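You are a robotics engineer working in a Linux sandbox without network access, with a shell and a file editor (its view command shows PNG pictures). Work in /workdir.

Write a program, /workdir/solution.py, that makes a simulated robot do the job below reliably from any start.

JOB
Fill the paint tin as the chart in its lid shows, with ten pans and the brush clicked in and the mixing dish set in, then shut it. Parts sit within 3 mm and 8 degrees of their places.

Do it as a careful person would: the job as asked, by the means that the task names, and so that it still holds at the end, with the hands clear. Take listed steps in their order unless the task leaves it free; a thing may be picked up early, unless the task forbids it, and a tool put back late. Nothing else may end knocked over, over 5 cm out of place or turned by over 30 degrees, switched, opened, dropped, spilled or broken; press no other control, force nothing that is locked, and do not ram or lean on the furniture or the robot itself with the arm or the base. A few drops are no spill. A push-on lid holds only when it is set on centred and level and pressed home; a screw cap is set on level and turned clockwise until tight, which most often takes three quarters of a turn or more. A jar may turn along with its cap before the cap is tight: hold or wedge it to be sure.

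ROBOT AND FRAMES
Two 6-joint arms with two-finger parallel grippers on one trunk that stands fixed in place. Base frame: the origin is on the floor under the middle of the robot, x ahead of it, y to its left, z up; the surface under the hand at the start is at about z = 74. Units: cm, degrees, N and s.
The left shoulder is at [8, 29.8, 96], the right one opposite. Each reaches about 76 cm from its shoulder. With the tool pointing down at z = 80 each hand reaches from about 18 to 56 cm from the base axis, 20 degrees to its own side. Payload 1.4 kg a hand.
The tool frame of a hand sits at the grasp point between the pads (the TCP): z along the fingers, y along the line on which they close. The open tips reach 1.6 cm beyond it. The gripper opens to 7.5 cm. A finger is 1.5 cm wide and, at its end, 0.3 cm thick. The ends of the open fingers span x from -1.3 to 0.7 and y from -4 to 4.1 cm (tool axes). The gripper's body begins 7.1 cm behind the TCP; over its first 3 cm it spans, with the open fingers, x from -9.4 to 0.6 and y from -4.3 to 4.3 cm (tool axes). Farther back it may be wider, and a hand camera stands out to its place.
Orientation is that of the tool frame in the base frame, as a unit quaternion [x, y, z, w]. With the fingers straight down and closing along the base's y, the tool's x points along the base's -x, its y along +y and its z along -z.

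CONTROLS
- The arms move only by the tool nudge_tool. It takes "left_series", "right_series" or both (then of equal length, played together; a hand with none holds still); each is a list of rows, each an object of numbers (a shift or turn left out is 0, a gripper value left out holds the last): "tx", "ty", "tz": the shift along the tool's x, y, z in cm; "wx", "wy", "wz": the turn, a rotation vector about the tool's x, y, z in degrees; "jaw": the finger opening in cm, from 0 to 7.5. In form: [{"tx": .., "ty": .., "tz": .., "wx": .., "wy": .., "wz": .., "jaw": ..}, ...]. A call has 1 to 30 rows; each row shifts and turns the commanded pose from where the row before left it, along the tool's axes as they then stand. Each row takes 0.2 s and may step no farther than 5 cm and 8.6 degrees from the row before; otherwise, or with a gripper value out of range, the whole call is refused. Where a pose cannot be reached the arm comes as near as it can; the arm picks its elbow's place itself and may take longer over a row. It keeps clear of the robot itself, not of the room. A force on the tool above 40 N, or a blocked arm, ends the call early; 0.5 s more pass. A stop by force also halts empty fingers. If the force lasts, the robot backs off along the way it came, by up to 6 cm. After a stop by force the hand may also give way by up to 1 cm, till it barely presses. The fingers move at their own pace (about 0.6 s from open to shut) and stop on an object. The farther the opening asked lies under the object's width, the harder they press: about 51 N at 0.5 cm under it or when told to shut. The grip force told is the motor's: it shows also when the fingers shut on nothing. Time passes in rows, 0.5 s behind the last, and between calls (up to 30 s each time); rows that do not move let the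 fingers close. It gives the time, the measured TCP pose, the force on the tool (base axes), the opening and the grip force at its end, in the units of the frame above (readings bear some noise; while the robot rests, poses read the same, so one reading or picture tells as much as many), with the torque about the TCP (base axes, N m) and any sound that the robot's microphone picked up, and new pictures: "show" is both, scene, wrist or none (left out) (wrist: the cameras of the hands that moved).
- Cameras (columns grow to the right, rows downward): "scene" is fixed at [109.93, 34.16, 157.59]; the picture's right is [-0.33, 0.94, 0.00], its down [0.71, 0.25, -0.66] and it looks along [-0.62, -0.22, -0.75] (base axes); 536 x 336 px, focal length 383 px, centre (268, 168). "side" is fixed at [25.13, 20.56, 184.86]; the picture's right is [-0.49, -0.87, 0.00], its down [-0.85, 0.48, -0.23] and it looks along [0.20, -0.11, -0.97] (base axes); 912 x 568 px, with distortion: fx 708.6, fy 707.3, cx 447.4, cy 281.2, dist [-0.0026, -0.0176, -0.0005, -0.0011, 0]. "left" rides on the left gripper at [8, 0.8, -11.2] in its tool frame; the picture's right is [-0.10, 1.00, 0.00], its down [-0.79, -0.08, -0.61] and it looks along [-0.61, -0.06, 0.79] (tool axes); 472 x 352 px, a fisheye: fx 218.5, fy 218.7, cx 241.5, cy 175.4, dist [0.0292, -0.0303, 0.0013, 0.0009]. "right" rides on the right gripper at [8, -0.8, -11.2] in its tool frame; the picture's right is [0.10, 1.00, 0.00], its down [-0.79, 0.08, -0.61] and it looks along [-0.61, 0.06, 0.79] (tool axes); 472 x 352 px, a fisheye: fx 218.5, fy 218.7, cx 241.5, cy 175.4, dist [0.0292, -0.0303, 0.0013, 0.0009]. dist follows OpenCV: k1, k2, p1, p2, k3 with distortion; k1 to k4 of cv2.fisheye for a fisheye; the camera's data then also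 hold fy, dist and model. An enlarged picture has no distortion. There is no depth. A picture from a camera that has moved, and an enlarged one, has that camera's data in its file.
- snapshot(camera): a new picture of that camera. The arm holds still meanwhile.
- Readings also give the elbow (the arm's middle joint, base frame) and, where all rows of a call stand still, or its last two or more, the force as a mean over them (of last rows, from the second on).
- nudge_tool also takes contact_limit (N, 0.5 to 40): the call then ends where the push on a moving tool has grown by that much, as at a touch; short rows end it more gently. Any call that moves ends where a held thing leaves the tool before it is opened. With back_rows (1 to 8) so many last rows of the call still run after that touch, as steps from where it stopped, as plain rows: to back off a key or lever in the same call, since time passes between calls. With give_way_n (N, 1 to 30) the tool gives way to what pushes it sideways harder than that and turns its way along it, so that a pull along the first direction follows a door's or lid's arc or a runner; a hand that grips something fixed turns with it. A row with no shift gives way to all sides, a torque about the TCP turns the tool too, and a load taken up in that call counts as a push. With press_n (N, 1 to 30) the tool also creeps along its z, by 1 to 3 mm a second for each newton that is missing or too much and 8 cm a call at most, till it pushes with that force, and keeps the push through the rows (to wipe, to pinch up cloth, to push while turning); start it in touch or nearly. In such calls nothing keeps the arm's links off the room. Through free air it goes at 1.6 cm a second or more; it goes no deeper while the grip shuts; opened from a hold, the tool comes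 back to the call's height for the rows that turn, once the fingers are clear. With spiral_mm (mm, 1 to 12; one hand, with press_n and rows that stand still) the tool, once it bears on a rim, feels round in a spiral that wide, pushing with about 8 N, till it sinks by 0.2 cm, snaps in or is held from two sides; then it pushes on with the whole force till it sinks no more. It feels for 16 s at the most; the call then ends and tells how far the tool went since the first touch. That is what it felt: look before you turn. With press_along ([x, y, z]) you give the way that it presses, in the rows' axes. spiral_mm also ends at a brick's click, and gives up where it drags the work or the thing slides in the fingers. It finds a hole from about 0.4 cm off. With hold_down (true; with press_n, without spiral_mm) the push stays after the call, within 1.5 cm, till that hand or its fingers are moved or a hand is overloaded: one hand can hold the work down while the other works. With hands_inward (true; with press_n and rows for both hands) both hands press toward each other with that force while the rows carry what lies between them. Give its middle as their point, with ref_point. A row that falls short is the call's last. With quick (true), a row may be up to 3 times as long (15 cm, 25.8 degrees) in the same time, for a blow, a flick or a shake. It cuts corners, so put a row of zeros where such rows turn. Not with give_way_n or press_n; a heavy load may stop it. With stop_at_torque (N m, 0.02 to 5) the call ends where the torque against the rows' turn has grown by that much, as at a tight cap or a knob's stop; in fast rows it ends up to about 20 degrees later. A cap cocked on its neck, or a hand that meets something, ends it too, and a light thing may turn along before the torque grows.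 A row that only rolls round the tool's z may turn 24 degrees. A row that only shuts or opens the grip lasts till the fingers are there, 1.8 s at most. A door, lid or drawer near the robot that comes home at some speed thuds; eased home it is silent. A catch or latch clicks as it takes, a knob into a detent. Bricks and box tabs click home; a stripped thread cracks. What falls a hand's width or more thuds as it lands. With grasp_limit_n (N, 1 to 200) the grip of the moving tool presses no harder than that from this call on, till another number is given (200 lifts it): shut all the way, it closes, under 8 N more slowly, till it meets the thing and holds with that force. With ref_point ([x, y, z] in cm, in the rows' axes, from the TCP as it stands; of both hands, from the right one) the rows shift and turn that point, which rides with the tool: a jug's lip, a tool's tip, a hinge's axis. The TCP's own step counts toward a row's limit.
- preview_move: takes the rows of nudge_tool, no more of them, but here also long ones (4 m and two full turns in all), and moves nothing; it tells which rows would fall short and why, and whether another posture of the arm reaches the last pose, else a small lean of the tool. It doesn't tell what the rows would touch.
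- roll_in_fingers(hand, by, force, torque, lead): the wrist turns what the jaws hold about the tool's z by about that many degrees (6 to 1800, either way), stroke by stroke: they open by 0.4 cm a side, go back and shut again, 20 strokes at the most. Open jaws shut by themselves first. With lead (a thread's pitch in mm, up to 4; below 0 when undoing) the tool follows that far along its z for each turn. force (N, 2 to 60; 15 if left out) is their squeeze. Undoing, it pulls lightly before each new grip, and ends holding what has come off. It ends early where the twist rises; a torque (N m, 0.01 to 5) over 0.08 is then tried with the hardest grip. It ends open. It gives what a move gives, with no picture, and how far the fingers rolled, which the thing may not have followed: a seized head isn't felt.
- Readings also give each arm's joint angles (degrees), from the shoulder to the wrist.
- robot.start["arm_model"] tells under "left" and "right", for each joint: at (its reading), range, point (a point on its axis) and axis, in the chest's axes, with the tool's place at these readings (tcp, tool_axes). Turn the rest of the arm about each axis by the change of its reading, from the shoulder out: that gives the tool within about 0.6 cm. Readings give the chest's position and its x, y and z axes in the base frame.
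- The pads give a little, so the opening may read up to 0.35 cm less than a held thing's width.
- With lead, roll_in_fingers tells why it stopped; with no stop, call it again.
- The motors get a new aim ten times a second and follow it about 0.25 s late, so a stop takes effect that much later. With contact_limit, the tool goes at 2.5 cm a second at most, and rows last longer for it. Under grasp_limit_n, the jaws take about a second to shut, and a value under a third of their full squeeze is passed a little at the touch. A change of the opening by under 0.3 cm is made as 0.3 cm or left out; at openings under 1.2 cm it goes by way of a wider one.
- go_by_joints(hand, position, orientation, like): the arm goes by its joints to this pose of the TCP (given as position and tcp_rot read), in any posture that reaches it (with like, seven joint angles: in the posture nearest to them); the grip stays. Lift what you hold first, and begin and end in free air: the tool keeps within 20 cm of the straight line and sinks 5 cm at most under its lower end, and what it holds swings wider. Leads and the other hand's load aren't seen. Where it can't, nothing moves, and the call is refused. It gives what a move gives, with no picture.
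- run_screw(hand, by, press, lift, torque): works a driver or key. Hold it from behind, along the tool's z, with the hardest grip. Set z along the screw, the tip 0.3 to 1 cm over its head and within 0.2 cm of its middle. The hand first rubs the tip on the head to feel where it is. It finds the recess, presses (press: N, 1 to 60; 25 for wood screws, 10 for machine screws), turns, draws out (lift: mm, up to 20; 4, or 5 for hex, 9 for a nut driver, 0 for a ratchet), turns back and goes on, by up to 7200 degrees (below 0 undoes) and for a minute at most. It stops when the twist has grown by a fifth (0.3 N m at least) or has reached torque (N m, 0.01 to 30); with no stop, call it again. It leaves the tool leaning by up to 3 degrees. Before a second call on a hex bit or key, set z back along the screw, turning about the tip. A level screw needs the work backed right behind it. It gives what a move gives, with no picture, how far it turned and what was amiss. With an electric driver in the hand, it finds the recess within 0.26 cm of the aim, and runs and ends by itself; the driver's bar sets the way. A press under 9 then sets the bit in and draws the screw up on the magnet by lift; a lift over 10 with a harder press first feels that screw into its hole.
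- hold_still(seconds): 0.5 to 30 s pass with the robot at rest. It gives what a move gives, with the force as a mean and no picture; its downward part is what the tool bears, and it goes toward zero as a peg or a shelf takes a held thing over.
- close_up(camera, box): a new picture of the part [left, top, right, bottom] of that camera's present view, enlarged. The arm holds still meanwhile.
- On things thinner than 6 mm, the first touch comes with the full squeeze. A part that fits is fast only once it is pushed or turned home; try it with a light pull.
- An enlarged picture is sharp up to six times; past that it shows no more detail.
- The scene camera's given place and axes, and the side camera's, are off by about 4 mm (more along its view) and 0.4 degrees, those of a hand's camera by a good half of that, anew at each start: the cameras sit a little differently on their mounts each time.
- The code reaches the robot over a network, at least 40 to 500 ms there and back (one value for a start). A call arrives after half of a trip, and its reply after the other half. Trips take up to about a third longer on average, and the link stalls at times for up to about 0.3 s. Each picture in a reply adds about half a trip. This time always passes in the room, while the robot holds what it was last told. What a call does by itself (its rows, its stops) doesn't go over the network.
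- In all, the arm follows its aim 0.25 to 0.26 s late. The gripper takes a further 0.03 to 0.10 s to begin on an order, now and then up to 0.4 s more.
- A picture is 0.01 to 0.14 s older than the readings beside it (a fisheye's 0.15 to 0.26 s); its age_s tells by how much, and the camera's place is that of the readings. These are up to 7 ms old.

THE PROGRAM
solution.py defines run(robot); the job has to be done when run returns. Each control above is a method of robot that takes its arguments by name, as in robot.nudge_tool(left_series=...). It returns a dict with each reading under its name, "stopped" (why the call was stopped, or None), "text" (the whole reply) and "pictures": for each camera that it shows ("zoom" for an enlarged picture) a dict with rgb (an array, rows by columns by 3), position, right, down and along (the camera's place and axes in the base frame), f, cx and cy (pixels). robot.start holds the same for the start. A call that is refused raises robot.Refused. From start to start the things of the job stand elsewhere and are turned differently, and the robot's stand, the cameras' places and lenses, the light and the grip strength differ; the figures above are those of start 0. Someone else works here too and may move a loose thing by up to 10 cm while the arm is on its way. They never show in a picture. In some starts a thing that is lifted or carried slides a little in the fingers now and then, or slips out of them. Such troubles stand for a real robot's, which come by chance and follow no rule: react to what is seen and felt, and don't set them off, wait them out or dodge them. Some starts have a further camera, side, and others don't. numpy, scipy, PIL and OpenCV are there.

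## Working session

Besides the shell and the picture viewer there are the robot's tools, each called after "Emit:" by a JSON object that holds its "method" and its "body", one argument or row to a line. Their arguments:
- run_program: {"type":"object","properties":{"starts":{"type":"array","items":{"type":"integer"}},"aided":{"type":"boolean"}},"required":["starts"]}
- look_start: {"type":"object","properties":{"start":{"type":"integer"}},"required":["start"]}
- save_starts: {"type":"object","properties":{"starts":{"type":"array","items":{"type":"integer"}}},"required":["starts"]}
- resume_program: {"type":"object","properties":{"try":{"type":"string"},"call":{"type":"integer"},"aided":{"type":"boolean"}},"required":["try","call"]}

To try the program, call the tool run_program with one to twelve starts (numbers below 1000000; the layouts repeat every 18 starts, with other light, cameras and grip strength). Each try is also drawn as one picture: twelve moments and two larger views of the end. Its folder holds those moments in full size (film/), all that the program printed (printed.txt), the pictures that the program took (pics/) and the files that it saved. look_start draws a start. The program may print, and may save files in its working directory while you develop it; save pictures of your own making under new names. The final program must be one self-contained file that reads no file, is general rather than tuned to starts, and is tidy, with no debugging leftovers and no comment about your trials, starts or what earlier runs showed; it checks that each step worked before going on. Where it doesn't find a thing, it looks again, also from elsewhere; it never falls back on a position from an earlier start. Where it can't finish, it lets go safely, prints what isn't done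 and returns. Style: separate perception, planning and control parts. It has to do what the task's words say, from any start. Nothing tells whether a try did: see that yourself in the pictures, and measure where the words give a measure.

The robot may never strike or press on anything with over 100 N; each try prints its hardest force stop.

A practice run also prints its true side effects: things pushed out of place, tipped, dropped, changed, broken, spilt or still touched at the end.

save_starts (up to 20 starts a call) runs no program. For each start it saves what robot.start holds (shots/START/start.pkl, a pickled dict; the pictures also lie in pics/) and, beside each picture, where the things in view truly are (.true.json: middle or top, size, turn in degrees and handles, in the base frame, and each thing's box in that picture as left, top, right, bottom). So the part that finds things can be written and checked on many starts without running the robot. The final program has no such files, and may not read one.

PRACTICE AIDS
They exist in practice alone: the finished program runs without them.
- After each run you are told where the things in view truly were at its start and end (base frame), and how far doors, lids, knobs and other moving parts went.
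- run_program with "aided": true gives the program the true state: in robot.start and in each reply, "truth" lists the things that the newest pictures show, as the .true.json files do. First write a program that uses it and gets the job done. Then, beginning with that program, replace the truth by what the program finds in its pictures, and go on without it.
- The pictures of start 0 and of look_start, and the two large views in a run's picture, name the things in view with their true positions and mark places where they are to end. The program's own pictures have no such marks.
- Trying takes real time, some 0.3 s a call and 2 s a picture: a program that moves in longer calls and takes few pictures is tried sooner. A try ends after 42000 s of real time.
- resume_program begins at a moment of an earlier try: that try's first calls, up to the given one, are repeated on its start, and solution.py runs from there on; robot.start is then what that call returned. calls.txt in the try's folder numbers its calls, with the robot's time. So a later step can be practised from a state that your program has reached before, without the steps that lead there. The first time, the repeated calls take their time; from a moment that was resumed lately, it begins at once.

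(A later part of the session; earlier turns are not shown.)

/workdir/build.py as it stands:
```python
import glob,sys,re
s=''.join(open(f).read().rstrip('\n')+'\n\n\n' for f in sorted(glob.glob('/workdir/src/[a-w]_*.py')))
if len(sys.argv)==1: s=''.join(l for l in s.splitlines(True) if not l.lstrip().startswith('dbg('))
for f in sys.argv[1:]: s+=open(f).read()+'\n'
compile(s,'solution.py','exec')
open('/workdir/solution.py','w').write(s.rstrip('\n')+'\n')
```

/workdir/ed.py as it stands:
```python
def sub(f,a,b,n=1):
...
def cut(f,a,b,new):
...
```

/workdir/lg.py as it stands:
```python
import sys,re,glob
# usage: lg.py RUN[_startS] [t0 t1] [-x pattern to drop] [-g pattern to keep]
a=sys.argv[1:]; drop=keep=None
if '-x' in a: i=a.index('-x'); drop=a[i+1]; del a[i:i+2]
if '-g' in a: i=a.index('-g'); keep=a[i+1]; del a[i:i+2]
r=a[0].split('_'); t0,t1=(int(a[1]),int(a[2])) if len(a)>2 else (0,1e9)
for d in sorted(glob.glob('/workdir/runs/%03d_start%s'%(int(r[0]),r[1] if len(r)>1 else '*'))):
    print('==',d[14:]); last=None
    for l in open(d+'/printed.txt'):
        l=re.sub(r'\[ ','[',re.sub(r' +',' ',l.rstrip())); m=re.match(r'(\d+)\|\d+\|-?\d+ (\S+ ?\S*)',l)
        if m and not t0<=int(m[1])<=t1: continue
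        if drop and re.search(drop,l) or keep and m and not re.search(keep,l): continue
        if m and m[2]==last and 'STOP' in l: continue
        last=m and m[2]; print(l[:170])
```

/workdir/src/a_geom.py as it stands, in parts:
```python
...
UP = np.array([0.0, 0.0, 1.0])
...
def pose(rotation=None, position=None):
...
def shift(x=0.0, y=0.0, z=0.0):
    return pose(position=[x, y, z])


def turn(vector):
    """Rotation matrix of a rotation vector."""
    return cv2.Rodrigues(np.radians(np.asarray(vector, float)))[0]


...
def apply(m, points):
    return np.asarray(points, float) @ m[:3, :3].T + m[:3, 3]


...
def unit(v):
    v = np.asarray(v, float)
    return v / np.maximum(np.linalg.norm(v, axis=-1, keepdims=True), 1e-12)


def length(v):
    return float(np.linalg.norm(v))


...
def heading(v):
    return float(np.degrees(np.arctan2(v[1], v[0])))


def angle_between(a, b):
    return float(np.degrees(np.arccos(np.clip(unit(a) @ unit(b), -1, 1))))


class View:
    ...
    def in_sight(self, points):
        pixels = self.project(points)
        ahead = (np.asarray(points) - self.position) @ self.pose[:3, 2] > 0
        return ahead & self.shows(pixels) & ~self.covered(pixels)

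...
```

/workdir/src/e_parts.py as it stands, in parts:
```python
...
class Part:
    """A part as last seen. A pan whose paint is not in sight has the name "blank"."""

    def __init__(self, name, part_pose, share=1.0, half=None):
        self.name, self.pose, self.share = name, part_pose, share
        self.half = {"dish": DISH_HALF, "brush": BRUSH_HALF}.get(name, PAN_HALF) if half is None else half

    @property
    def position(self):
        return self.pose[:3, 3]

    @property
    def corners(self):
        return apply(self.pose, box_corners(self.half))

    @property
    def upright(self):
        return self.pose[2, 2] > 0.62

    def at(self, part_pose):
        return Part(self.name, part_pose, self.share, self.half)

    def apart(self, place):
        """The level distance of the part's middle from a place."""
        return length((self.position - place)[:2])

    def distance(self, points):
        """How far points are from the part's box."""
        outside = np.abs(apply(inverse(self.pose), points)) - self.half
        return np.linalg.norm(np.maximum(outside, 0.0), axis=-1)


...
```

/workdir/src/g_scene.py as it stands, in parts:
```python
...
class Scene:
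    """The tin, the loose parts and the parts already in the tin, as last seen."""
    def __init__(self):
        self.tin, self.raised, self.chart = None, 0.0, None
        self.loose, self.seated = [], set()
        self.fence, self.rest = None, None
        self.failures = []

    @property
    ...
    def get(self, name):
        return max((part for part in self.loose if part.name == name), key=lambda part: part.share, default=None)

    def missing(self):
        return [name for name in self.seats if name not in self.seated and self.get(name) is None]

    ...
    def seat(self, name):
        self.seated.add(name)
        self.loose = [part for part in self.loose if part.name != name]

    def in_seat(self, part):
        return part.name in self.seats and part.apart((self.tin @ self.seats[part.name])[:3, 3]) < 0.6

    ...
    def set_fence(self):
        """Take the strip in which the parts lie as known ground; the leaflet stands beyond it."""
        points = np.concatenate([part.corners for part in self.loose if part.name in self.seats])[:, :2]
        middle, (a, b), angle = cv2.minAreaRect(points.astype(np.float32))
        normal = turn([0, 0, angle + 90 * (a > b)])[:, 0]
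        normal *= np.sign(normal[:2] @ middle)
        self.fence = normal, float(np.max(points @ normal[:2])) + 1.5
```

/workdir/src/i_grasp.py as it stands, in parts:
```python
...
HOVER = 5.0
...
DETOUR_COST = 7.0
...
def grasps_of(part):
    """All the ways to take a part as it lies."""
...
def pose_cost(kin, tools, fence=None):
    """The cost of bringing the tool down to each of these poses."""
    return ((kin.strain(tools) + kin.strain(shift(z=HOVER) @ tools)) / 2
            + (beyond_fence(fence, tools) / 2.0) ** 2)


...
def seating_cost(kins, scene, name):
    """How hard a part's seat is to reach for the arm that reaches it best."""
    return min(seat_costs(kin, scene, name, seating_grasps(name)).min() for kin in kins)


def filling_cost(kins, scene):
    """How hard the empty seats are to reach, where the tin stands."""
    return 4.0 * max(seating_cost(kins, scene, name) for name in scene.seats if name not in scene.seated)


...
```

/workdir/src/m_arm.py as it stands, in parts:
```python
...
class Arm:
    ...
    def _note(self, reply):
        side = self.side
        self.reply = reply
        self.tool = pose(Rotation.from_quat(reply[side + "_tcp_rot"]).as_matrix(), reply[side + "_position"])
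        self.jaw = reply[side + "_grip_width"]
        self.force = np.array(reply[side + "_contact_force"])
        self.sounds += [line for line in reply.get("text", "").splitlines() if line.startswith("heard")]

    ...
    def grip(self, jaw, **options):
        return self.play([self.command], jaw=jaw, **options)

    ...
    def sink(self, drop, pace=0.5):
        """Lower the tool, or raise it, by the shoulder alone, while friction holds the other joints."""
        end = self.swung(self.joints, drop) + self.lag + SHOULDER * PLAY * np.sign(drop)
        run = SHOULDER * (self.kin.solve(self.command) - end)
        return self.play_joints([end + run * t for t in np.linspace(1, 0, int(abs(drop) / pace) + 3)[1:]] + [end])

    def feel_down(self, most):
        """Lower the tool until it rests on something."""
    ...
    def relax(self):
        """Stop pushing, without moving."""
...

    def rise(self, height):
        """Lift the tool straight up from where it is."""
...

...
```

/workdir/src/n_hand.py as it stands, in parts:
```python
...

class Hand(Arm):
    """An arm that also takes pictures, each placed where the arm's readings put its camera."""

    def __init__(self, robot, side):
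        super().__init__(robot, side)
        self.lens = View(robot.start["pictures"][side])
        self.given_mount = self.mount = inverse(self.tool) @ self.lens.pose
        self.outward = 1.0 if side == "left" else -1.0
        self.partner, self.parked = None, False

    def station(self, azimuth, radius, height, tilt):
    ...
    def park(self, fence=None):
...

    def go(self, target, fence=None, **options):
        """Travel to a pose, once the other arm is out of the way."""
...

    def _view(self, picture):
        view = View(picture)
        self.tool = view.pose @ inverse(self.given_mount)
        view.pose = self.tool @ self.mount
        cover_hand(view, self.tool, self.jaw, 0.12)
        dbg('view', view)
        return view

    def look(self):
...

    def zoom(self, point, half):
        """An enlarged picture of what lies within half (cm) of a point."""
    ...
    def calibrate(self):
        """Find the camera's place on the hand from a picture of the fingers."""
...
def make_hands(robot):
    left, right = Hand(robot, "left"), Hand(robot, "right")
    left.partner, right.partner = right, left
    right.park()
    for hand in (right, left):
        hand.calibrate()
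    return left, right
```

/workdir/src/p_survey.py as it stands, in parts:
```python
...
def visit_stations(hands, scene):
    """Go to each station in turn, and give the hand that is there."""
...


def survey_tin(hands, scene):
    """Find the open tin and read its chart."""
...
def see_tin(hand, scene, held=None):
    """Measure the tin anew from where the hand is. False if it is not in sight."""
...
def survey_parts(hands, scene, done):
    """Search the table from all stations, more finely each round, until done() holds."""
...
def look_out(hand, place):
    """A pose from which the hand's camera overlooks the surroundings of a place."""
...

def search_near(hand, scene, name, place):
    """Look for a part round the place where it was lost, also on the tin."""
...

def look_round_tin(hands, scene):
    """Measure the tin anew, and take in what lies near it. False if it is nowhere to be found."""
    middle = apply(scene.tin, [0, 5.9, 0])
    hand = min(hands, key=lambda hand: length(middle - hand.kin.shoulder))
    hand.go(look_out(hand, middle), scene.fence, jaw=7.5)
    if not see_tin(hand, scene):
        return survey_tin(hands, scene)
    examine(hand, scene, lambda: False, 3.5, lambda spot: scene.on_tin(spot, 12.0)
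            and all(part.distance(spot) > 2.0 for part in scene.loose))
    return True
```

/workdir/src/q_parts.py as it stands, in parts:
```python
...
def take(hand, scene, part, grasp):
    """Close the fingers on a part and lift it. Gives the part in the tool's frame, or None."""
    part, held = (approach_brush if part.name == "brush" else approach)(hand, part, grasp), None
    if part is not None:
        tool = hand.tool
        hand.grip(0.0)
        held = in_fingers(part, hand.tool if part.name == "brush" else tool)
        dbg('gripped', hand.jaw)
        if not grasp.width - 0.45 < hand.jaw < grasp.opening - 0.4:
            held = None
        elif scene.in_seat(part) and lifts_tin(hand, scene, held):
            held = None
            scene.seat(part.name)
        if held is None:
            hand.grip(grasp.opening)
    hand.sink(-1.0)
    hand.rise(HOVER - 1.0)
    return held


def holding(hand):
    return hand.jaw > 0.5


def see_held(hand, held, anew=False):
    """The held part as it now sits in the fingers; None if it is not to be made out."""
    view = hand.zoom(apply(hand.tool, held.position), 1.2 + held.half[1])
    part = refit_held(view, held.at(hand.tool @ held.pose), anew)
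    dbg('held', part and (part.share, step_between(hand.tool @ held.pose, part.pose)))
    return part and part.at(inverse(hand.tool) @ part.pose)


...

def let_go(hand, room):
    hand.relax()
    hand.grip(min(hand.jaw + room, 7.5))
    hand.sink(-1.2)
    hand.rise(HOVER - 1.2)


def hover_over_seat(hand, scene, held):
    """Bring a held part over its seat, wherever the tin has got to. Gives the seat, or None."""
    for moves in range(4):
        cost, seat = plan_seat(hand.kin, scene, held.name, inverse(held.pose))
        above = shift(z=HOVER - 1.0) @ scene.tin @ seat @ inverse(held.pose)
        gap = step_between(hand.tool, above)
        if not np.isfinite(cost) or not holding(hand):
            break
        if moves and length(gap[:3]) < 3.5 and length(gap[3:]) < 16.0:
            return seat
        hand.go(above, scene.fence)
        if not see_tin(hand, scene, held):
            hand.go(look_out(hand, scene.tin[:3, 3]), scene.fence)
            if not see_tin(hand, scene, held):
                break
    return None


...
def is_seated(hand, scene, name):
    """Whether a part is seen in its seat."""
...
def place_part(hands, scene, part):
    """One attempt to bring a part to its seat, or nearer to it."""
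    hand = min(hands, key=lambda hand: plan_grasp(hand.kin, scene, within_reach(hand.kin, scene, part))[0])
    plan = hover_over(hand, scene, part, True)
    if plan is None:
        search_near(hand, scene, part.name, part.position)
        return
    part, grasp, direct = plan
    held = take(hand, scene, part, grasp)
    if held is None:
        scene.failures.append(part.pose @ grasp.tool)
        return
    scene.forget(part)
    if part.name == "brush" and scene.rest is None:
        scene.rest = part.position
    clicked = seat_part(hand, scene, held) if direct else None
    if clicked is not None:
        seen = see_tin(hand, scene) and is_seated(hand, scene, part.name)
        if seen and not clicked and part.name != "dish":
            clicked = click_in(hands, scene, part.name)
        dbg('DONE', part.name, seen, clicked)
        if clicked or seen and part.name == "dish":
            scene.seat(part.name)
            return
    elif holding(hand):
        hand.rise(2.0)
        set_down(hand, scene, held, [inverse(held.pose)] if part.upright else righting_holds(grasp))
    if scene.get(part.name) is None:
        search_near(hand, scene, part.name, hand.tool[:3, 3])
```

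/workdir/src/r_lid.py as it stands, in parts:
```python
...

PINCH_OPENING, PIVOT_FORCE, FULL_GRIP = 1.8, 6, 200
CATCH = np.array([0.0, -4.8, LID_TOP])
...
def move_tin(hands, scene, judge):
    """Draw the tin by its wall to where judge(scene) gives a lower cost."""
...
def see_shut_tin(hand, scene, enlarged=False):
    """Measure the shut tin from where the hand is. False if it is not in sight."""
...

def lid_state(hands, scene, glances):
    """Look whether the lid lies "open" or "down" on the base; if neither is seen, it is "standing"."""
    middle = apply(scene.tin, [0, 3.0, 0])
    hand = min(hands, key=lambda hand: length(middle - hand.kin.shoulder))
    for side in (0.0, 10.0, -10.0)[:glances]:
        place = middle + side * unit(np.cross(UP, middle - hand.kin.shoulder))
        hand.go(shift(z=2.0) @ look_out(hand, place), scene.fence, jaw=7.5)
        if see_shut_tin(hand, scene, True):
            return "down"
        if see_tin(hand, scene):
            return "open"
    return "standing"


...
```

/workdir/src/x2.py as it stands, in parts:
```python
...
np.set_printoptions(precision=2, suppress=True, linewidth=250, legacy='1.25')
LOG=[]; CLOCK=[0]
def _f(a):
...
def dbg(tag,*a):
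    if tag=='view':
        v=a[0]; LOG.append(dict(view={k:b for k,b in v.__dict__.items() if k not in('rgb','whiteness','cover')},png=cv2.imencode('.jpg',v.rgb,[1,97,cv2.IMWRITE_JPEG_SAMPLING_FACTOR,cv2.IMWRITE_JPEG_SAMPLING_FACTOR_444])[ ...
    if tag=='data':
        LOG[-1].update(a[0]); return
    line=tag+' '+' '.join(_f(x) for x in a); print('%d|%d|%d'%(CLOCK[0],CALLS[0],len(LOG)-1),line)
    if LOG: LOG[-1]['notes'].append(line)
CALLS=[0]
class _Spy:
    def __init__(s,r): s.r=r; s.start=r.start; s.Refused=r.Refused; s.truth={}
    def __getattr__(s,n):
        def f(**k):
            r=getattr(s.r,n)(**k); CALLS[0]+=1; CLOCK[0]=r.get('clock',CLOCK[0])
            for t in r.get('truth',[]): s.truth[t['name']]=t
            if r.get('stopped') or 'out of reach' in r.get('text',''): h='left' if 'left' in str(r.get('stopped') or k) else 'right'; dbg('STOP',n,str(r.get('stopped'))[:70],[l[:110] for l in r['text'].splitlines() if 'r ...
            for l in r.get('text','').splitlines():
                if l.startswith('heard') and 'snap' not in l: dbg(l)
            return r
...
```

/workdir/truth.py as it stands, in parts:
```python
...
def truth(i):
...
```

View /workdir/v/m.png

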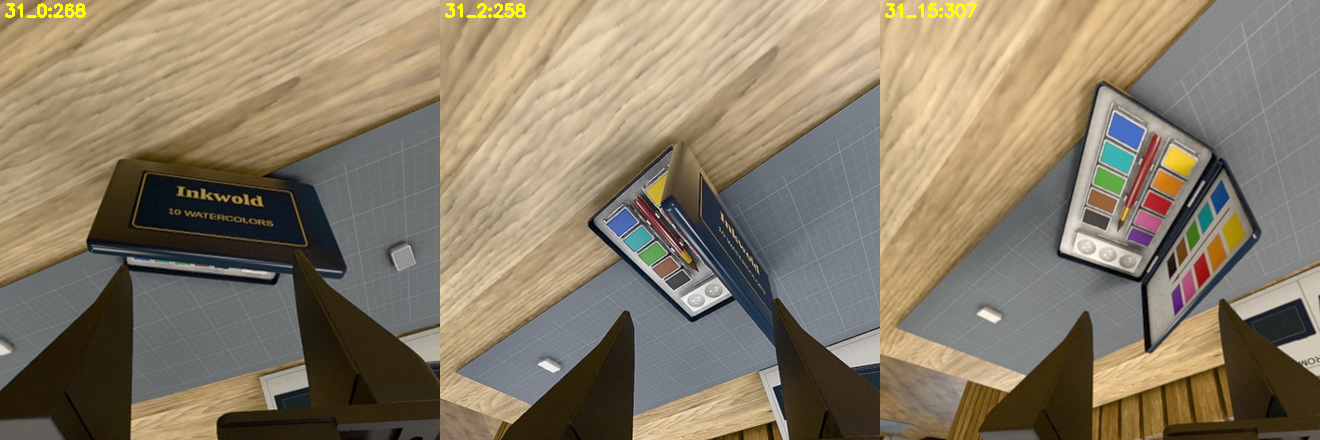

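```bash
cd /workdir && cat > src/w_run.py <<'E'
# =============================================================================
# The job
# =============================================================================


def find_part(hands, scene, name):
    """The part of this name, sought ever more widely if it is not known; or None."""
    if scene.get(name) is None:
        look_round_tin(hands, scene)
        middle = scene.tin[:3, 3]
        if not search_near(nearest_hand(hands, middle), scene, name, middle):
            survey_parts(hands, scene, lambda: scene.get(name) is not None)
    return scene.get(name)


def fill_seat(hands, scene, name):
    """Keep at one part until it is in its seat, or is nowhere to be found."""
    kins = [hand.kin for hand in hands]
    for attempt in range(10):
        part = None if name in scene.seated else find_part(hands, scene, name) or scene.stand_in(name)
        if part is None:
            return
        dbg('PART', name, attempt, part.name, part.position)
        if seating_cost(kins, scene, name) > DETOUR_COST - 1.0:
            move_tin(hands, scene, lambda scene: filling_cost(kins, scene))
        place_part(hands, scene, part)


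def check_seats(hands, scene):
    """Look over the filled tin. Parts that turn up elsewhere lose their seats; gives those seen nowhere."""
    doubtful = sorted(scene.seated)
    for hand in glances(hands, scene):
        if see_tin(hand, scene):
            doubtful = [name for name in doubtful if not is_seated(hand, scene, name)]
        dbg('CHECK', doubtful)
        if not doubtful:
            break
    unseen = []
    for name in doubtful:
        scene.seated.remove(name)
        part = find_part(hands, scene, name)
        if part is None or scene.in_seat(part):
            scene.seat(name)
            unseen += [name] * (part is None)
    return unseen


def guarded(step, hands, *arguments):
    """Run a step. If a move is refused or a measurement breaks down, let go and give None."""
    try:
        return step(hands, *arguments)
    except (hands[0].robot.Refused, ValueError, ArithmeticError, IndexError, cv2.error) as trouble:
        dbg('TROUBLE', traceback.format_exc())
        print(f"The step {step.__name__} was broken off: {trouble}")
        for hand in hands:
            hand.free()
        return None


def take_stock(hands, scene):
    """Find the tin, its chart and the parts. False if there is nothing to work on."""
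    for hand in reversed(hands):
        hand.calibrate()
    if not survey_tin(hands, scene):
        return False
    survey_parts(hands, scene, lambda: not scene.missing())
    if len(scene.missing()) == len(scene.seats):
        return False
    scene.set_fence()
    dbg('MISSING', scene.missing(), scene.fence)
    return True


def do_job(hands, scene):
    """Gives a list of what is not done."""
    if not any(guarded(take_stock, hands, scene) for _ in range(2)):
        return ["the open tin and its parts were not found"]
    for _ in range(3):
        for name in scene.seats:
            guarded(fill_seat, hands, scene, name)
        unseen = guarded(check_seats, hands, scene) or []
        undone = [f"{name} is not in its place" for name in scene.seats if name not in scene.seated]
        dbg('FILLED', undone, unseen)
        if not undone:
            break
    else:
        return undone + ["the lid is left open"]
    if not any(guarded(shut_lid, hands, scene) for _ in range(2)):
        undone.append("the lid was not heard and seen to shut")
    return undone + [f"{name} was put in, but was not seen there in the end" for name in unseen]


def run(robot):
    hands, scene = make_hands(robot), Scene()
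    undone = do_job(hands, scene)
    for hand in hands:
        hand.park(scene.fence)
    print("Not done: " + "; ".join(undone) + "." if undone else "The tin is filled and shut.")
E
python3 - <<'E'
from ed import *
sub('a_geom','''def angle_between(a, b):''','''def levelled(m):
    """The pose with its z turned upright."""
    return pose(turn([0, 0, heading(m[:3, 0])]), m[:3, 3])


def angle_between(a, b):''')
sub('n_hand','''    left.partner, right.partner = right, left
    right.park()
    for hand in (right, left):
        hand.calibrate()
    return left, right''','''    left.partner, right.partner = right, left
    right.park()
    return left, right


def nearest_hand(hands, place):
    return min(hands, key=lambda hand: length(place - hand.kin.shoulder))''')
sub('n_hand','''    def _view(self, picture):''','''    @property
    def holding(self):
        return self.jaw > 0.5 and self.squeeze > 3.0

    def let_go(self, room):
        """Stop pushing, open the fingers by so much and draw them up."""
        self.relax()
        self.grip(min(self.jaw + room, 7.5), grasp_limit_n=FULL_GRIP)
        self.sink(-1.2)
        self.rise(HOVER - 1.2)

    def free(self):
        """Put down what the fingers still hold, and lift them clear."""
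        if not self.parked:
            if self.holding:
                self.feel_down(30.0)
            self.let_go(1.4)

    def _view(self, picture):''')
sub('n_hand','''

class Hand(Arm):''','''
FULL_GRIP = 200


class Hand(Arm):''')
sub('m_arm','''        self.jaw = reply[side + "_grip_width"]
''','''        self.jaw, self.squeeze = reply[side + "_grip_width"], reply[side + "_gripper_force"]
''')
cut('q_parts','def holding(hand):','def see_held(','')
cut('q_parts','def let_go(hand, room):','def hover_over_seat(','')
sub('q_parts','holding(hand)','hand.holding',0)
sub('q_parts','let_go(hand, ','hand.let_go(',0)
sub('r_lid','let_go(hand, ','hand.let_go(',0)
sub('r_lid','PINCH_OPENING, PIVOT_FORCE, FULL_GRIP = 1.8, 6, 200','PINCH_OPENING, PIVOT_FORCE = 1.8, 6')
cut('r_lid','def lid_state(','        if see_shut_tin(hand, scene, True):','''def lid_state(hands, scene, looks):
    """Look whether the lid lies "open" or "down" on the base; if neither is seen, it is "standing"."""
    for hand in itertools.islice(glances(hands, scene), looks):
''')
sub('p_survey','''def look_round_tin(''','''def glances(hands, scene):
    """Overlook the tin from straight ahead, then from either side; gives the hand each time."""
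    middle = apply(scene.tin, [0, 3.0, 0])
    hand = nearest_hand(hands, middle)
    for side in (0.0, 10.0, -10.0):
        place = middle + side * unit(np.cross(UP, middle - hand.kin.shoulder))
        hand.go(shift(z=2.0) @ look_out(hand, place), scene.fence, jaw=7.5)
        yield hand


def look_round_tin(''')
sub('p_survey','''    hand = min(hands, key=lambda hand: length(middle - hand.kin.shoulder))
''','''    hand = nearest_hand(hands, middle)
''')
sub('g_scene','''        self.failures = []
''','''        self.failures, self.lost_at = [], {}
''')
sub('g_scene','''    def missing(self):''','''    def stand_in(self, name):
        """The toppled pan, its paint not in sight, that is most likely the one of this name; or None."""
        def odds(part):
            away = part.apart(self.lost_at[name]) if name in self.lost_at else 0.0
            return part.share + 0.5 * (abs(part.pose[2, 2]) < 0.6) - away / 20.0

        return max((part for part in self.loose if part.name == "blank" and name in self.chart), key=odds, default=None)

    def missing(self):''')
sub('q_parts','''    part, grasp, direct = plan
''','''    part, grasp, direct = plan
    if part.name not in (*scene.seats, "blank"):
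        return
''')
sub('q_parts','''    if scene.get(part.name) is None:
        search_near''','''    if scene.get(part.name) is None:
        scene.lost_at[part.name] = hand.tool[:3, 3]
        search_near''')
sub('x2','''print('%d|%d|%d'%(CLOCK[0],CALLS[0],len(LOG)-1),line)''','''print('%d|%d|%d'%(CLOCK[0],CALLS[0],len(LOG)-1),line,file=OUT,flush=True)''')
sub('x2','''LOG=[]; CLOCK=[0]''','''LOG=[]; CLOCK=[0]; OUT=open('dbg.txt','w')''')
sub('q_parts','''        dbg('gripped', hand.jaw)''','''        dbg('gripped', hand.jaw, hand.squeeze)''')
E
sed -i "s#open(d+'/printed.txt')#(open(d+'/dbg.txt') if glob.glob(d+'/dbg.txt') else open(d+'/printed.txt'))#" lg.py; grep -h "gripper_force\|grip force" runs/031_start0/calls.txt | head -3; head -c 600 runs/031_start0/calls.txt; cat ed.py; python3 build.py src/x2.py
```

```text
1 2.5 s nudge_tool
2 3.4 s go_by_joints
3 5.8 s nudge_tool
4 6.7 s go_by_joints
5 8.4 s nudge_tool
6 9.3 s go_by_joints
7 10.5 s nudge_tool
8 10.8 s close_up
9 12.7 s nudge_tool
10 13.6 s go_by_joints
11 15.4 s nudge_tool
12 16.4 s go_by_joints
13 17.5 s nudge_tool
14 17.8 s close_up
15 19.8 s nudge_tool
16 20.7 s go_by_joints
17 20.9 s snapshot
18 21.4 s close_up
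19 22.8 s nudge_tool
20 23.7 s go_by_joints
21 23.9 s snapshot
22 24.4 s close_up
23 25.5 s close_up
24 26.2 s close_up
25 27.0 s close_up
26 27.7 s close_up
27 28.1 s close_up
28 28.5 s close_up
29 31.6 s nudge_tool
30 32.5 s go_by_def sub(f,a,b,n=1):
    p='/workdir/src/'+f.removesuffix('.py')+'.py'; s=open(p).read(); assert s.count(a)>=1,(f,a); open(p,'w').write(s.replace(a,b) if n==0 else s.replace(a,b,n))
def cut(f,a,b,new):
    p='/workdir/src/'+f.removesuffix('.py')+'.py'; s=open(p).read(); i=s.index(a); j=s.index(b,i) if b else len(s); open(p,'w').write(s[:i]+new+s[j:])
```

```bash
cd /workdir && python3 - <<'E'
from ed import *
sub('n_hand','self.grip(min(self.jaw + room, 7.5), grasp_limit_n=FULL_GRIP)','self.grip(min(self.jaw + room, 7.5))')
sub('n_hand','''            self.let_go(1.4)
''','''            self.let_go(1.4)
            self.grip(7.5, grasp_limit_n=FULL_GRIP)
''')
E
cat > sm.py <<'E'
# summary of a run: per part time/attempts, stops, lid steps
import sys,re,glob
r=sys.argv[1].split('_')
for d in sorted(glob.glob('/workdir/runs/%03d_start%s'%(int(r[0]),r[1] if len(r)>1 else '*'))):
    out=[]; cur=None; t0=0; ev=''
    for l in open(d+'/dbg.txt'):
        m=re.match(r'(\d+)\|\d+\|-?\d+ (.*)',l)
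        if not m: continue
        t,w=int(m[1]),m[2].split()
        if w[0]=='PART':
            if w[1]!=cur: cur,t0,ev=w[1],t,''
            ev+='b' if w[3]=='blank' else '.'
        elif w[0]=='sunk': ev+='s'
        elif w[:2]==['set','down']: ev+='D'
        elif w[0]=='pull': ev+='U'
        elif w[:2]==['held','None']: ev+='N'
        elif w[0]=='STOP': ev+='B' if 'blocked' in l else 'R' if 'None' in w[2] else 'F'; out+=['[%d FORCE]'%t]*(ev[-1]=='F')
        elif w[0]=='poke': ev+='p'*(not ev.endswith('p'))
        elif w[0]=='drag': out.append('[drag@%d%s]'%(t,' None'*(w[1]=='None')))
        elif w[0]=='DONE': out.append('%s@%d %s%s%s'%(cur[:3],t,ev,'' if w[2]=='True' else '?','' if w[3]=='True' or cur=='dish' else '!')); ev=''
        elif w[0] in('CHECK','FILLED','MISSING') and '()' not in w[1]: out.append('[%d %s]'%(t,m[2][:60]))
        elif w[0]=='LID': out.append('%s@%d%s'%(w[1],t,ev)); ev=''
        elif w[:2]==['left','lid']: out.append('lid='+w[2][1:])
        elif w[0]=='TROUBLE': out.append('[TROUBLE %d]'%t)
    print(d[14:],'|',' '.join(out),'|',open(d+'/printed.txt').read().strip()[-100:])
E
python3 build.py src/x2.py
```

```text
(no output)
```

Emit:
{"method": "run_program", "body": {
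  "starts": [1,3,4,5],
  "aided": true
}}

```text
start 1: the program ran to its end; ended at 13381 s after 12471 calls; force stops 0; side effects: none; picture: runs/032_start1/film.png
truly, at the start (base frame, cm): paint tin middle [31.2, 26.7, 75.4], turned 45.0 degrees; mixing dish middle [15.8, 64.7, 75.3], turned 59.0 degrees; yellow paint pan middle [32.7, 53.4, 75.3], turned 112.0 degrees; orange paint pan middle [52.2, 25.1, 75.3], turned 36.0 degrees; red paint pan middle [11.3, 45.8, 75.3], turned -145.0 degrees; pink paint pan middle [51.5, 6.3, 75.3], turned 147.0 degrees; purple paint pan middle [14.6, 55.9, 75.3], turned 131.0 degrees; blue paint pan middle [44.2, 12.3, 75.3], turned 122.0 degrees; teal paint pan middle [66.6, 26.4, 75.3], turned 21.0 degrees; green paint pan middle [12.2, 51.9, 75.3], turned -122.0 degrees; brown paint pan middle [54.6, 38.2, 75.3], turned -179.0 degrees; black paint pan middle [19.6, 55.9, 75.3], turned 144.0 degrees; pocket brush middle [25.2, 64.5, 75.8], turned -46.0 degrees; paint tin lid middle [22.9, 35.0, 75.4], turned to 180.0 degrees (shut 0.0, open 180.0); grey work mat middle [43.9, 33.6, 74.4], turned -46.0 degrees; grey paint pan middle [27.7, 50.3, 75.3], turned -35.0 degrees
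truly, at the end (base frame, cm): paint tin middle [31.4, 26.5, 75.4], turned 45.0 degrees; mixing dish middle [35.4, 30.6, 75.7], turned -135.0 degrees; yellow paint pan middle [32.6, 53.3, 75.3], turned 112.0 degrees; orange paint pan middle [26.3, 25.1, 75.7], turned 46.0 degrees; red paint pan middle [11.3, 45.8, 75.3], turned -145.0 degrees; pink paint pan middle [29.3, 28.2, 75.7], turned -134.0 degrees; purple paint pan middle [30.9, 29.8, 75.7], turned 45.0 degrees; blue paint pan middle [28.6, 19.7, 75.7], turned -134.0 degrees; teal paint pan middle [30.1, 21.3, 75.7], turned 46.0 degrees; green paint pan middle [31.7, 22.9, 75.7], turned -135.0 degrees; brown paint pan middle [33.2, 24.4, 75.7], turned -135.0 degrees; black paint pan middle [34.7, 26.0, 75.7], turned 46.0 degrees; pocket brush middle [29.7, 24.7, 75.8], turned 45.0 degrees; grey paint pan middle [27.7, 50.3, 75.3], turned -35.0 degrees; paint tin lid middle [23.0, 34.7, 75.4], turned to 180.0 degrees (shut 0.0, open 180.0); brush rest middle [24.6, 65.0, 75.4], turned -46.0 degrees
truly, parts that move: paint tin lid turns from 0 (shut) to 180 (open) degrees: 180 at the start, 180 to 180 on the way, 180 at the end
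  return _methods._mean(a, axis=axis, dtype=dtype,
  ret = ret.dtype.type(ret / rcount)
Not done: yellow is not in its place; red is not in its place; the lid is left open.

start 3: the program ran to its end; ended at 1227 s after 841 calls; force stops 0; side effects: none; picture: runs/032_start3/film.png
truly, at the start (base frame, cm): paint tin middle [41.1, 19.2, 75.4], turned -133.0 degrees; mixing dish middle [57.8, 46.3, 75.3], turned -148.0 degrees; yellow paint pan middle [48.9, 52.1, 75.3], turned -2.0 degrees; orange paint pan middle [53.2, -21.2, 75.3], turned -132.0 degrees; red paint pan middle [62.5, 21.8, 75.3], turned -78.0 degrees; pink paint pan middle [40.7, -8.1, 75.2], turned 141.0 degrees; purple paint pan middle [62.0, 27.3, 75.3], turned -163.0 degrees; blue paint pan middle [46.0, -4.0, 75.3], turned 126.0 degrees; teal paint pan middle [61.8, -19.7, 75.3], turned -134.0 degrees; green paint pan middle [50.8, 42.5, 75.3], turned 55.0 degrees; brown paint pan middle [62.0, -9.6, 75.3], turned 105.0 degrees; black paint pan middle [45.0, 45.8, 75.3], turned 76.0 degrees; pocket brush middle [64.2, 50.2, 75.8], turned -90.0 degrees; grey paint pan middle [56.1, 38.3, 75.3], turned -80.0 degrees; white paint pan middle [48.6, -14.8, 75.3], turned -91.0 degrees; paint tin lid middle [49.8, 11.2, 75.4], turned to 180.0 degrees (shut 0.0, open 180.0)
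truly, at the end (base frame, cm): paint tin middle [41.2, 18.8, 75.4], turned -132.0 degrees; mixing dish middle [37.2, 14.5, 75.7], turned 48.0 degrees; yellow paint pan middle [47.7, 22.1, 75.7], turned 48.0 degrees; orange paint pan middle [46.2, 20.4, 75.7], turned 48.0 degrees; red paint pan middle [44.8, 18.8, 75.7], turned 48.0 degrees; pink paint pan middle [43.3, 17.1, 75.7], turned -134.0 degrees; purple paint pan middle [41.8, 15.5, 75.7], turned -131.0 degrees; blue paint pan middle [43.7, 25.7, 75.7], turned -132.0 degrees; teal paint pan middle [42.2, 24.0, 75.7], turned -132.0 degrees; green paint pan middle [40.8, 22.4, 75.7], turned 48.0 degrees; brown paint pan middle [39.3, 20.8, 75.7], turned -134.0 degrees; black paint pan middle [37.8, 19.1, 75.7], turned -132.0 degrees; pocket brush middle [42.7, 20.5, 75.9], turned -132.0 degrees; paint tin lid middle [41.2, 18.8, 76.8], turned to -0.0 degrees (shut 0.0, open 180.0); grey paint pan middle [56.1, 38.3, 75.3], turned -80.0 degrees
truly, parts that move: paint tin lid turns from 0 (shut) to 180 (open) degrees: 180 at the start, -0 to 180 on the way, -0 at the end
The tin is filled and shut.

start 4: the program ran to its end; ended at 1811 s after 1175 calls; force stops 0; side effects: none; picture: runs/032_start4/film.png
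truly, at the start (base frame, cm): paint tin middle [51.7, 12.9, 75.4], turned -170.0 degrees; mixing dish middle [62.6, 27.9, 75.3], turned -6.0 degrees; yellow paint pan middle [52.7, 43.0, 75.3], turned -101.0 degrees; orange paint pan middle [56.0, -31.4, 75.3], turned -120.0 degrees; red paint pan middle [66.7, 17.4, 75.3], turned 180.0 degrees; pink paint pan middle [43.0, -8.6, 75.3], turned -30.0 degrees; purple paint pan middle [42.7, 41.7, 75.3], turned 143.0 degrees; blue paint pan middle [39.7, -14.1, 75.3], turned -53.0 degrees; teal paint pan middle [66.0, -13.3, 75.3], turned 157.0 degrees; green paint pan middle [46.9, 44.3, 75.3], turned 10.0 degrees; brown paint pan middle [57.3, -8.0, 75.3], turned -87.0 degrees; black paint pan middle [59.7, 50.1, 75.3], turned -30.0 degrees; pocket brush middle [63.1, 42.1, 75.8], turned -90.0 degrees; white paint pan middle [47.1, -22.8, 75.3], turned -92.0 degrees; grey paint pan middle [54.9, 30.2, 75.3], turned -80.0 degrees; brush rest middle [63.1, 42.9, 75.4], turned -90.0 degrees
truly, at the end (base frame, cm): paint tin middle [52.9, 12.2, 75.4], turned -169.0 degrees; mixing dish middle [47.2, 11.0, 75.7], turned -169.0 degrees; yellow paint pan middle [60.1, 10.8, 75.7], turned -168.0 degrees; orange paint pan middle [57.9, 10.4, 75.7], turned 11.0 degrees; red paint pan middle [55.7, 10.0, 75.7], turned -169.0 degrees; pink paint pan middle [53.6, 9.6, 75.7], turned 11.0 degrees; purple paint pan middle [51.4, 9.1, 75.7], turned -169.0 degrees; blue paint pan middle [59.0, 16.1, 75.7], turned 11.0 degrees; teal paint pan middle [56.8, 15.7, 75.7], turned -169.0 degrees; green paint pan middle [54.7, 15.3, 75.7], turned 12.0 degrees; brown paint pan middle [52.5, 14.9, 75.7], turned 11.0 degrees; black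 paint pan middle [50.4, 14.4, 75.7], turned 11.0 degrees; pocket brush middle [55.3, 12.7, 75.8], turned -168.0 degrees; white paint pan middle [47.1, -22.8, 75.3], turned -92.0 degrees; grey paint pan middle [55.0, 30.2, 75.3], turned -80.0 degrees
truly, parts that move: paint tin lid turns from 0 (shut) to 180 (open) degrees: 180 at the start, -0 to 180 on the way, -0 at the end
The tin is filled and shut.

start 5: the program ran to its end; ended at 1064 s after 751 calls; force stops 0; side effects: none; picture: runs/032_start5/film.png
truly, at the start (base frame, cm): paint tin middle [39.6, 10.4, 75.4], turned -171.0 degrees; mixing dish middle [56.0, 48.1, 75.3], turned 96.0 degrees; yellow paint pan middle [58.2, 42.7, 75.3], turned 145.0 degrees; orange paint pan middle [60.0, -0.2, 75.3], turned 130.0 degrees; red paint pan middle [55.8, 32.6, 75.3], turned -98.0 degrees; pink paint pan middle [47.7, -31.9, 75.3], turned 121.0 degrees; purple paint pan middle [48.4, 42.5, 75.3], turned -23.0 degrees; blue paint pan middle [41.2, -11.1, 75.3], turned 148.0 degrees; teal paint pan middle [61.7, -7.8, 75.3], turned -93.0 degrees; green paint pan middle [47.6, 34.2, 75.3], turned -1.0 degrees; brown paint pan middle [56.9, -23.1, 75.3], turned -47.0 degrees; black paint pan middle [42.2, 38.3, 75.3], turned 57.0 degrees; pocket brush middle [63.7, 39.8, 75.8], turned -91.0 degrees; white paint pan middle [46.5, -24.7, 75.3], turned -93.0 degrees; grey paint pan middle [55.3, 28.1, 75.3], turned -81.0 degrees; brush rest middle [63.7, 40.6, 75.4], turned -91.0 degrees
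truly, at the end (base frame, cm): paint tin middle [43.2, 9.0, 75.4], turned 158.0 degrees; mixing dish middle [37.8, 11.2, 75.7], turned -22.0 degrees; yellow paint pan middle [48.5, 3.9, 75.7], turned 158.0 degrees; orange paint pan middle [46.4, 4.8, 75.7], turned 158.0 degrees; red paint pan middle [44.4, 5.6, 75.7], turned -22.0 degrees; pink paint pan middle [42.4, 6.4, 75.7], turned 158.0 degrees; purple paint pan middle [40.3, 7.2, 75.7], turned -21.0 degrees; blue paint pan middle [50.5, 8.9, 75.7], turned 158.0 degrees; teal paint pan middle [48.5, 9.8, 75.7], turned -22.0 degrees; green paint pan middle [46.4, 10.6, 75.7], turned -22.0 degrees; brown paint pan middle [44.4, 11.4, 75.7], turned -22.0 degrees; black paint pan middle [42.3, 12.2, 75.7], turned -22.0 degrees; pocket brush middle [45.5, 8.0, 75.8], turned 158.0 degrees; white paint pan middle [46.5, -24.7, 75.3], turned -93.0 degrees; grey paint pan middle [55.3, 28.1, 75.3], turned -81.0 degrees
truly, parts that move: paint tin lid turns from 0 (shut) to 180 (open) degrees: 180 at the start, -0 to 180 on the way, -0 at the end
The tin is filled and shut.
```

```bash
cd /workdir && python3 sm.py 32 | cut -c1-900; python3 lg.py 32_1 0 200 -x "see tin|line up" | cut -c1-130 | head -50
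```

```text
032_start1 | [317 MISSING (yellow orange) ([0.72 0.7  0.  ] 69.53)] pin@6242 .s pur@6320 .s [6402 FORCE] blu@6426 .sFp tea@6499 .sRp gre@6569 .sp bro@6632 .s bla@6738 .D.s dis@6793 .s bru@7051 .sssssssD.ss [7055 FILLED (yellow is not in its place orange is not in its plac] ora@10100 .sp [10235 FILLED (yellow is not in its place red is not in its place) ] [13371 FILLED (yellow is not in its place red is not in its place) ] | e(ret / rcount)
Not done: yellow is not in its place; red is not in its place; the lid is left open.
032_start3 | pur@97 .s pin@142 .s red@262 ..sp ora@375 .D.s yel@428 .s bla@518 .sp bro@667 .D.sp gre@729 .s tea@891 .D.sss blu@953 .s dis@1027 .s bru@1127 .sssss open@1139 lid=100.50 standing@1183R down@1202 down@1223p | The tin is filled and shut.
032_start4 | pur@176 .sss pin@255 .sB red@366 .sBp ora@505 .D.ss yel@563 .s bla@612 .s bro@809 .D.spBp gre@858 .s tea@1006 .D.s blu@1189 .ssspBpBpB! blu@1280 .ss dis@1491 .D.ND.ND.s bru@1725 .sssssssD.ss open@1736 lid=79.70 standing@1766 down@1785 down@1805p | The tin is filled and shut.
032_start5 | pur@101 .sp pin@150 .s red@209 .s ora@275 .s yel@318 .s bla@374 .sp bro@486 .sss gre@532 .s tea@657 .D..s blu@730 .ss dis@793 .s bru@863 .sss open@871 [901 FORCE] lid=0.00 open@918F [946 FORCE] lid=0.00 open@964F [drag@967] lid=94.60 standing@1022 down@1040 down@1059p | The tin is filled and shut.
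== 032_start1
13|8|0 fingers 0.88 [-0.21 0.03 -0.09]
20|14|1 fingers 0.86 [-0.16 0.15 0.14]
24|18|3 tin None
29|22|5 tin None
39|28|7 tin None
44|32|9 tin None
52|38|11 tin None
57|42|13 tin None
62|46|15 tin None
68|50|17 tin (0.96 395 [30.26 27.37 74.56])
72|54|19 tin (0.87 397 [31.85 27.14 75.18])
83|60|21 tin (0.92 171 [32.94 29.46 78.1 ])
93|66|23 spot [58.82 8.23 75.2 ] 27.54 ((pink 0.84) (blank 0.90))
93|67|24 spot [52.22 25.93 75.2 ] 24.65 ((brown 0.84))
93|68|25 spot [33.92 55.33 75.2 ] 24.21 ((white 0.85) (blank 0.75))
93|69|26 spot [56.42 61.93 75.2 ] 14.06 ()
93|70|27 spot [48.62 70.93 75.2 ] 11.60 ()
93|71|28 spot [55.22 38.53 75.2 ] 10.82 ((brown 0.84))
93|72|29 spot [52.52 71.53 75.2 ] 10.11 ((blank 0.71))
93|73|30 spot [66.62 26.53 75.2 ] 9.93 ((teal 0.58))
93|74|31 spot [43.52 13.33 75.2 ] 9.10 ((blue 0.78) (pink 0.71))
93|75|32 spot [33.62 20.23 75.2 ] 5.91 ((blue 0.88))
93|76|33 spot [64.52 58.03 75.2 ] 5.23 ()
106|80|35 spot [61.08 6.93 75.2 ] 27.88 ((pink 0.85) (blank 0.90))
106|81|36 spot [20.88 3.03 75.2 ] 5.16 ()
116|87|38 spot [65.67 10.25 75.2 ] 19.14 ()
116|88|39 spot [49.77 17.45 75.2 ] 13.36 ((blue 0.84) (blank 0.72))
116|89|40 spot [55.47 -33.25 75.2 ] 8.06 ()
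116|90|41 spot [68.37 -8.05 75.2 ] 5.05 ()
123|94|43 spot [58.51 -35.87 75.2 ] 7.45 ()
123|95|44 spot [69.31 -27.47 75.2 ] 5.89 ()
123|96|45 spot [35.11 -34.37 75.2 ] 5.31 ()
132|102|47 spot [26.47 64.57 75.2 ] 10.27 ((brush 0.89))
132|103|48 spot [47.17 67.27 75.2 ] 10.16 ()
132|104|49 spot [54.67 58.57 75.2 ] 10.04 ()
132|105|50 spot [17.47 64.27 75.2 ] 8.32 ((dish 0.94) (grey 0.90))
132|106|51 spot [26.77 51.37 75.2 ] 7.96 ((white 0.93) (white 0.91))
132|107|52 spot [51.67 67.57 75.2 ] 7.41 ()
132|108|53 spot [63.67 52.27 75.2 ] 6.48 ()
132|109|54 spot [43.87 76.27 75.2 ] 5.77 ((blank 0.85) (white 0.70))
143|113|56 spot [58.49 7.93 75.2 ] 25.34 ((pink 0.82) (blank 0.90))
143|114|57 spot [56.39 61.93 75.2 ] 13.29 ()
143|115|58 spot [48.59 71.23 75.2 ] 11.43 ()
143|116|59 spot [52.19 71.53 75.2 ] 9.59 ()
143|117|60 spot [43.49 13.33 75.2 ] 8.79 ((blue 0.80) (pink 0.73))
143|118|61 spot [33.89 20.53 75.2 ] 6.76 ((blue 0.80))
143|119|62 spot [65.69 57.43 75.2 ] 5.04 ()
143|120|63 spot [62.09 50.83 75.2 ] 4.75 ()
143|121|64 spot [66.29 67.63 75.2 ] 4.18 ()
```

```bash
cd /workdir && python3 sv.py 32_1 17 19 21 24 25 51 28 31; python3 lg.py 32_1 -g "hover|PART" | cut -c1-110 | sed -n '1,12p'; python3 lg.py 32_1 -g "hover|PART" | wc -l
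```

```text
== 032_start1
605|589|450 PART yellow 0 blank [44.97 85.08 75.05]
625|594|451 hover blank () None
893|873|676 PART yellow 1 blank [65.11 68.69 75.18]
914|878|677 hover blank () [-1. 1.24 -0.66 8.51 1.81 4.31]
1194|1156|901 PART yellow 2 blank [70.71 75.09 75.16]
1214|1161|902 hover blank () None
1483|1437|1124 PART yellow 3 blank [64.97 68.63 75.19]
1503|1442|1125 hover blank () None
1779|1719|1348 PART yellow 4 blank [65.12 68.65 75.19]
1799|1724|1349 hover blank () None
2074|2007|1578 PART yellow 5 blank [65. 68.58 75.22]
187
```

View /workdir/v/m.png

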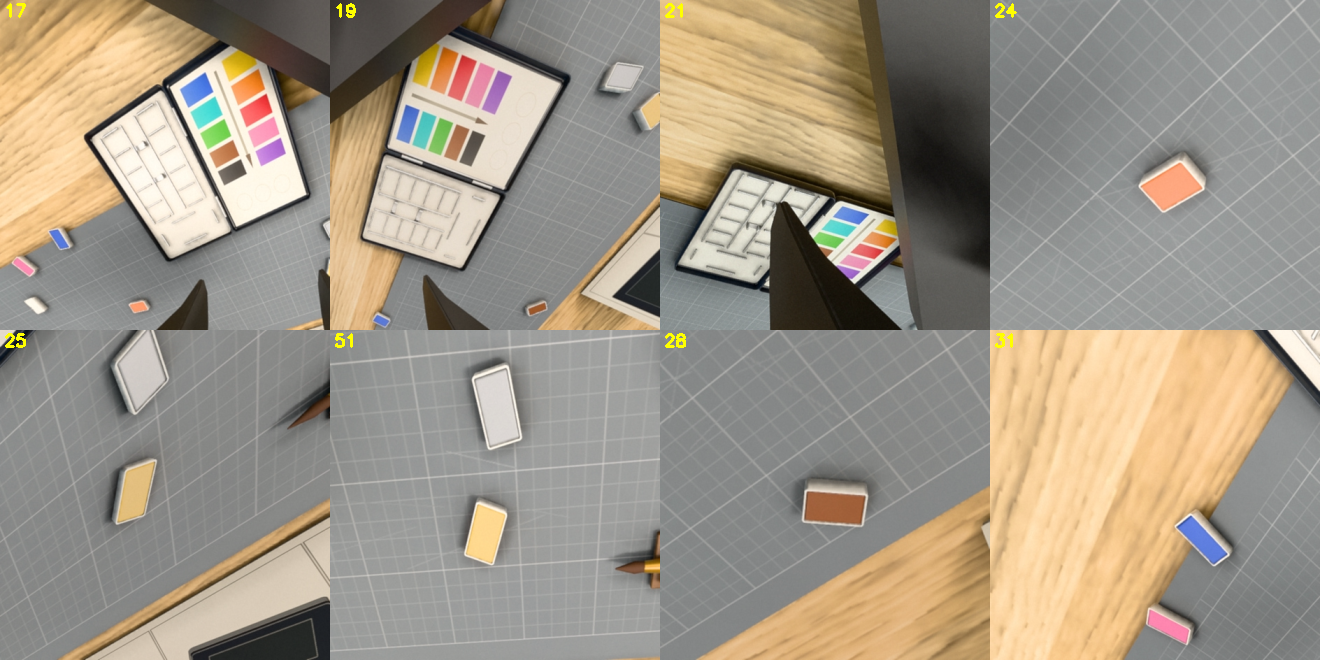

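```bash
cd /workdir
cat > e.py <<'E'
def do_job(hands, scene):
    spy = hands[0].robot
    samples = []
    def shoot(hand, name, half, kind):
        p = np.array(spy.truth[name]['centre'])
        r = spy.r; got = {}
        view = hand.zoom(p, half)
        LOG[-1]['boxes'] = {t['name']: t for t in LAST[0].get('truth', [])}; LOG[-1]['kind'] = kind; LOG[-1]['near'] = p
    for k, hand in enumerate(itertools.islice(visit_stations(hands, scene), 5)):
        view = hand.look()
        pans = [n for n, t in spy.truth.items() if 'pan' in n and length((np.array(t['centre']) - hand.tool[:3, 3])[:2]) < 36
                and view.in_sight(np.array([t['centre']])).all()]
        done = []
        for n in pans:
            p = np.array(spy.truth[n]['centre'])
            if all(length(p - q) > 7 for q in done) and len(done) < 3:
                done.append(p); shoot(hand, n, 9.0, 'far')
    for c in ('black', 'grey', 'yellow', 'red', 'orange', 'brown'):
        n = c + ' paint pan'
        if n not in spy.truth: continue
        t = spy.truth[n]; part = Part(c, pose(turn([0, 0, t['yaw']]), t['centre']))
        scene.tin, scene.chart = shift(0, 0, 0), []
        hand = nearest_hand(hands, part.position)
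        grasps = grasps_of(part); tools = part.pose @ np.array([g.tool for g in grasps])
        costs = pose_cost(hand.kin, tools) + [g.cost for g in grasps]
        if not np.isfinite(costs.min()) or costs.min() > 5: continue
        hand.go(shift(z=HOVER + 1) @ tools[int(np.argmin(costs))], None, jaw=4.5)
        shoot(hand, n, 5.5, 'hover')
    return ['experiment']
E
python3 - <<'E'
from ed import *
sub('x2',"r=getattr(s.r,n)(**k); CALLS[0]+=1;","r=LAST[0]=getattr(s.r,n)(**k); CALLS[0]+=1;")
sub('x2',"CALLS=[0]","CALLS=[0]; LAST=[None]")
sub('x2',"s.truth={}","s.truth={t['name']:t for t in r.start.get('truth',[])}")
E
python3 build.py e.py src/x2.py; cat shots/1/pics/*left*.true.json 2>/dev/null | head -c 500
```

```text
{"time_s": 0.0, "things": [{"name": "paint tin", "centre": [31.2, 26.7, 75.4], "size": [17.8, 11.8, 1.3], "yaw": 45.0, "tilt": 0, "foot_top_z": [74.8, 76.1], "box": [174, 56, 288, 155]}, {"name": "mixing dish", "centre": [15.8, 64.7, 75.3], "size": [3.0, 8.4, 1.1], "yaw": 59.0, "tilt": 0, "foot_top_z": [74.8, 75.9], "box": [387, 6, 444, 72]}, {"name": "yellow paint pan", "centre": [32.7, 53.4, 75.3], "size": [1.9, 3.0, 1.0], "yaw": 112.0, "tilt": 0, "foot_top_z": [74.8, 75.8], "box": [358, 103, 
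```

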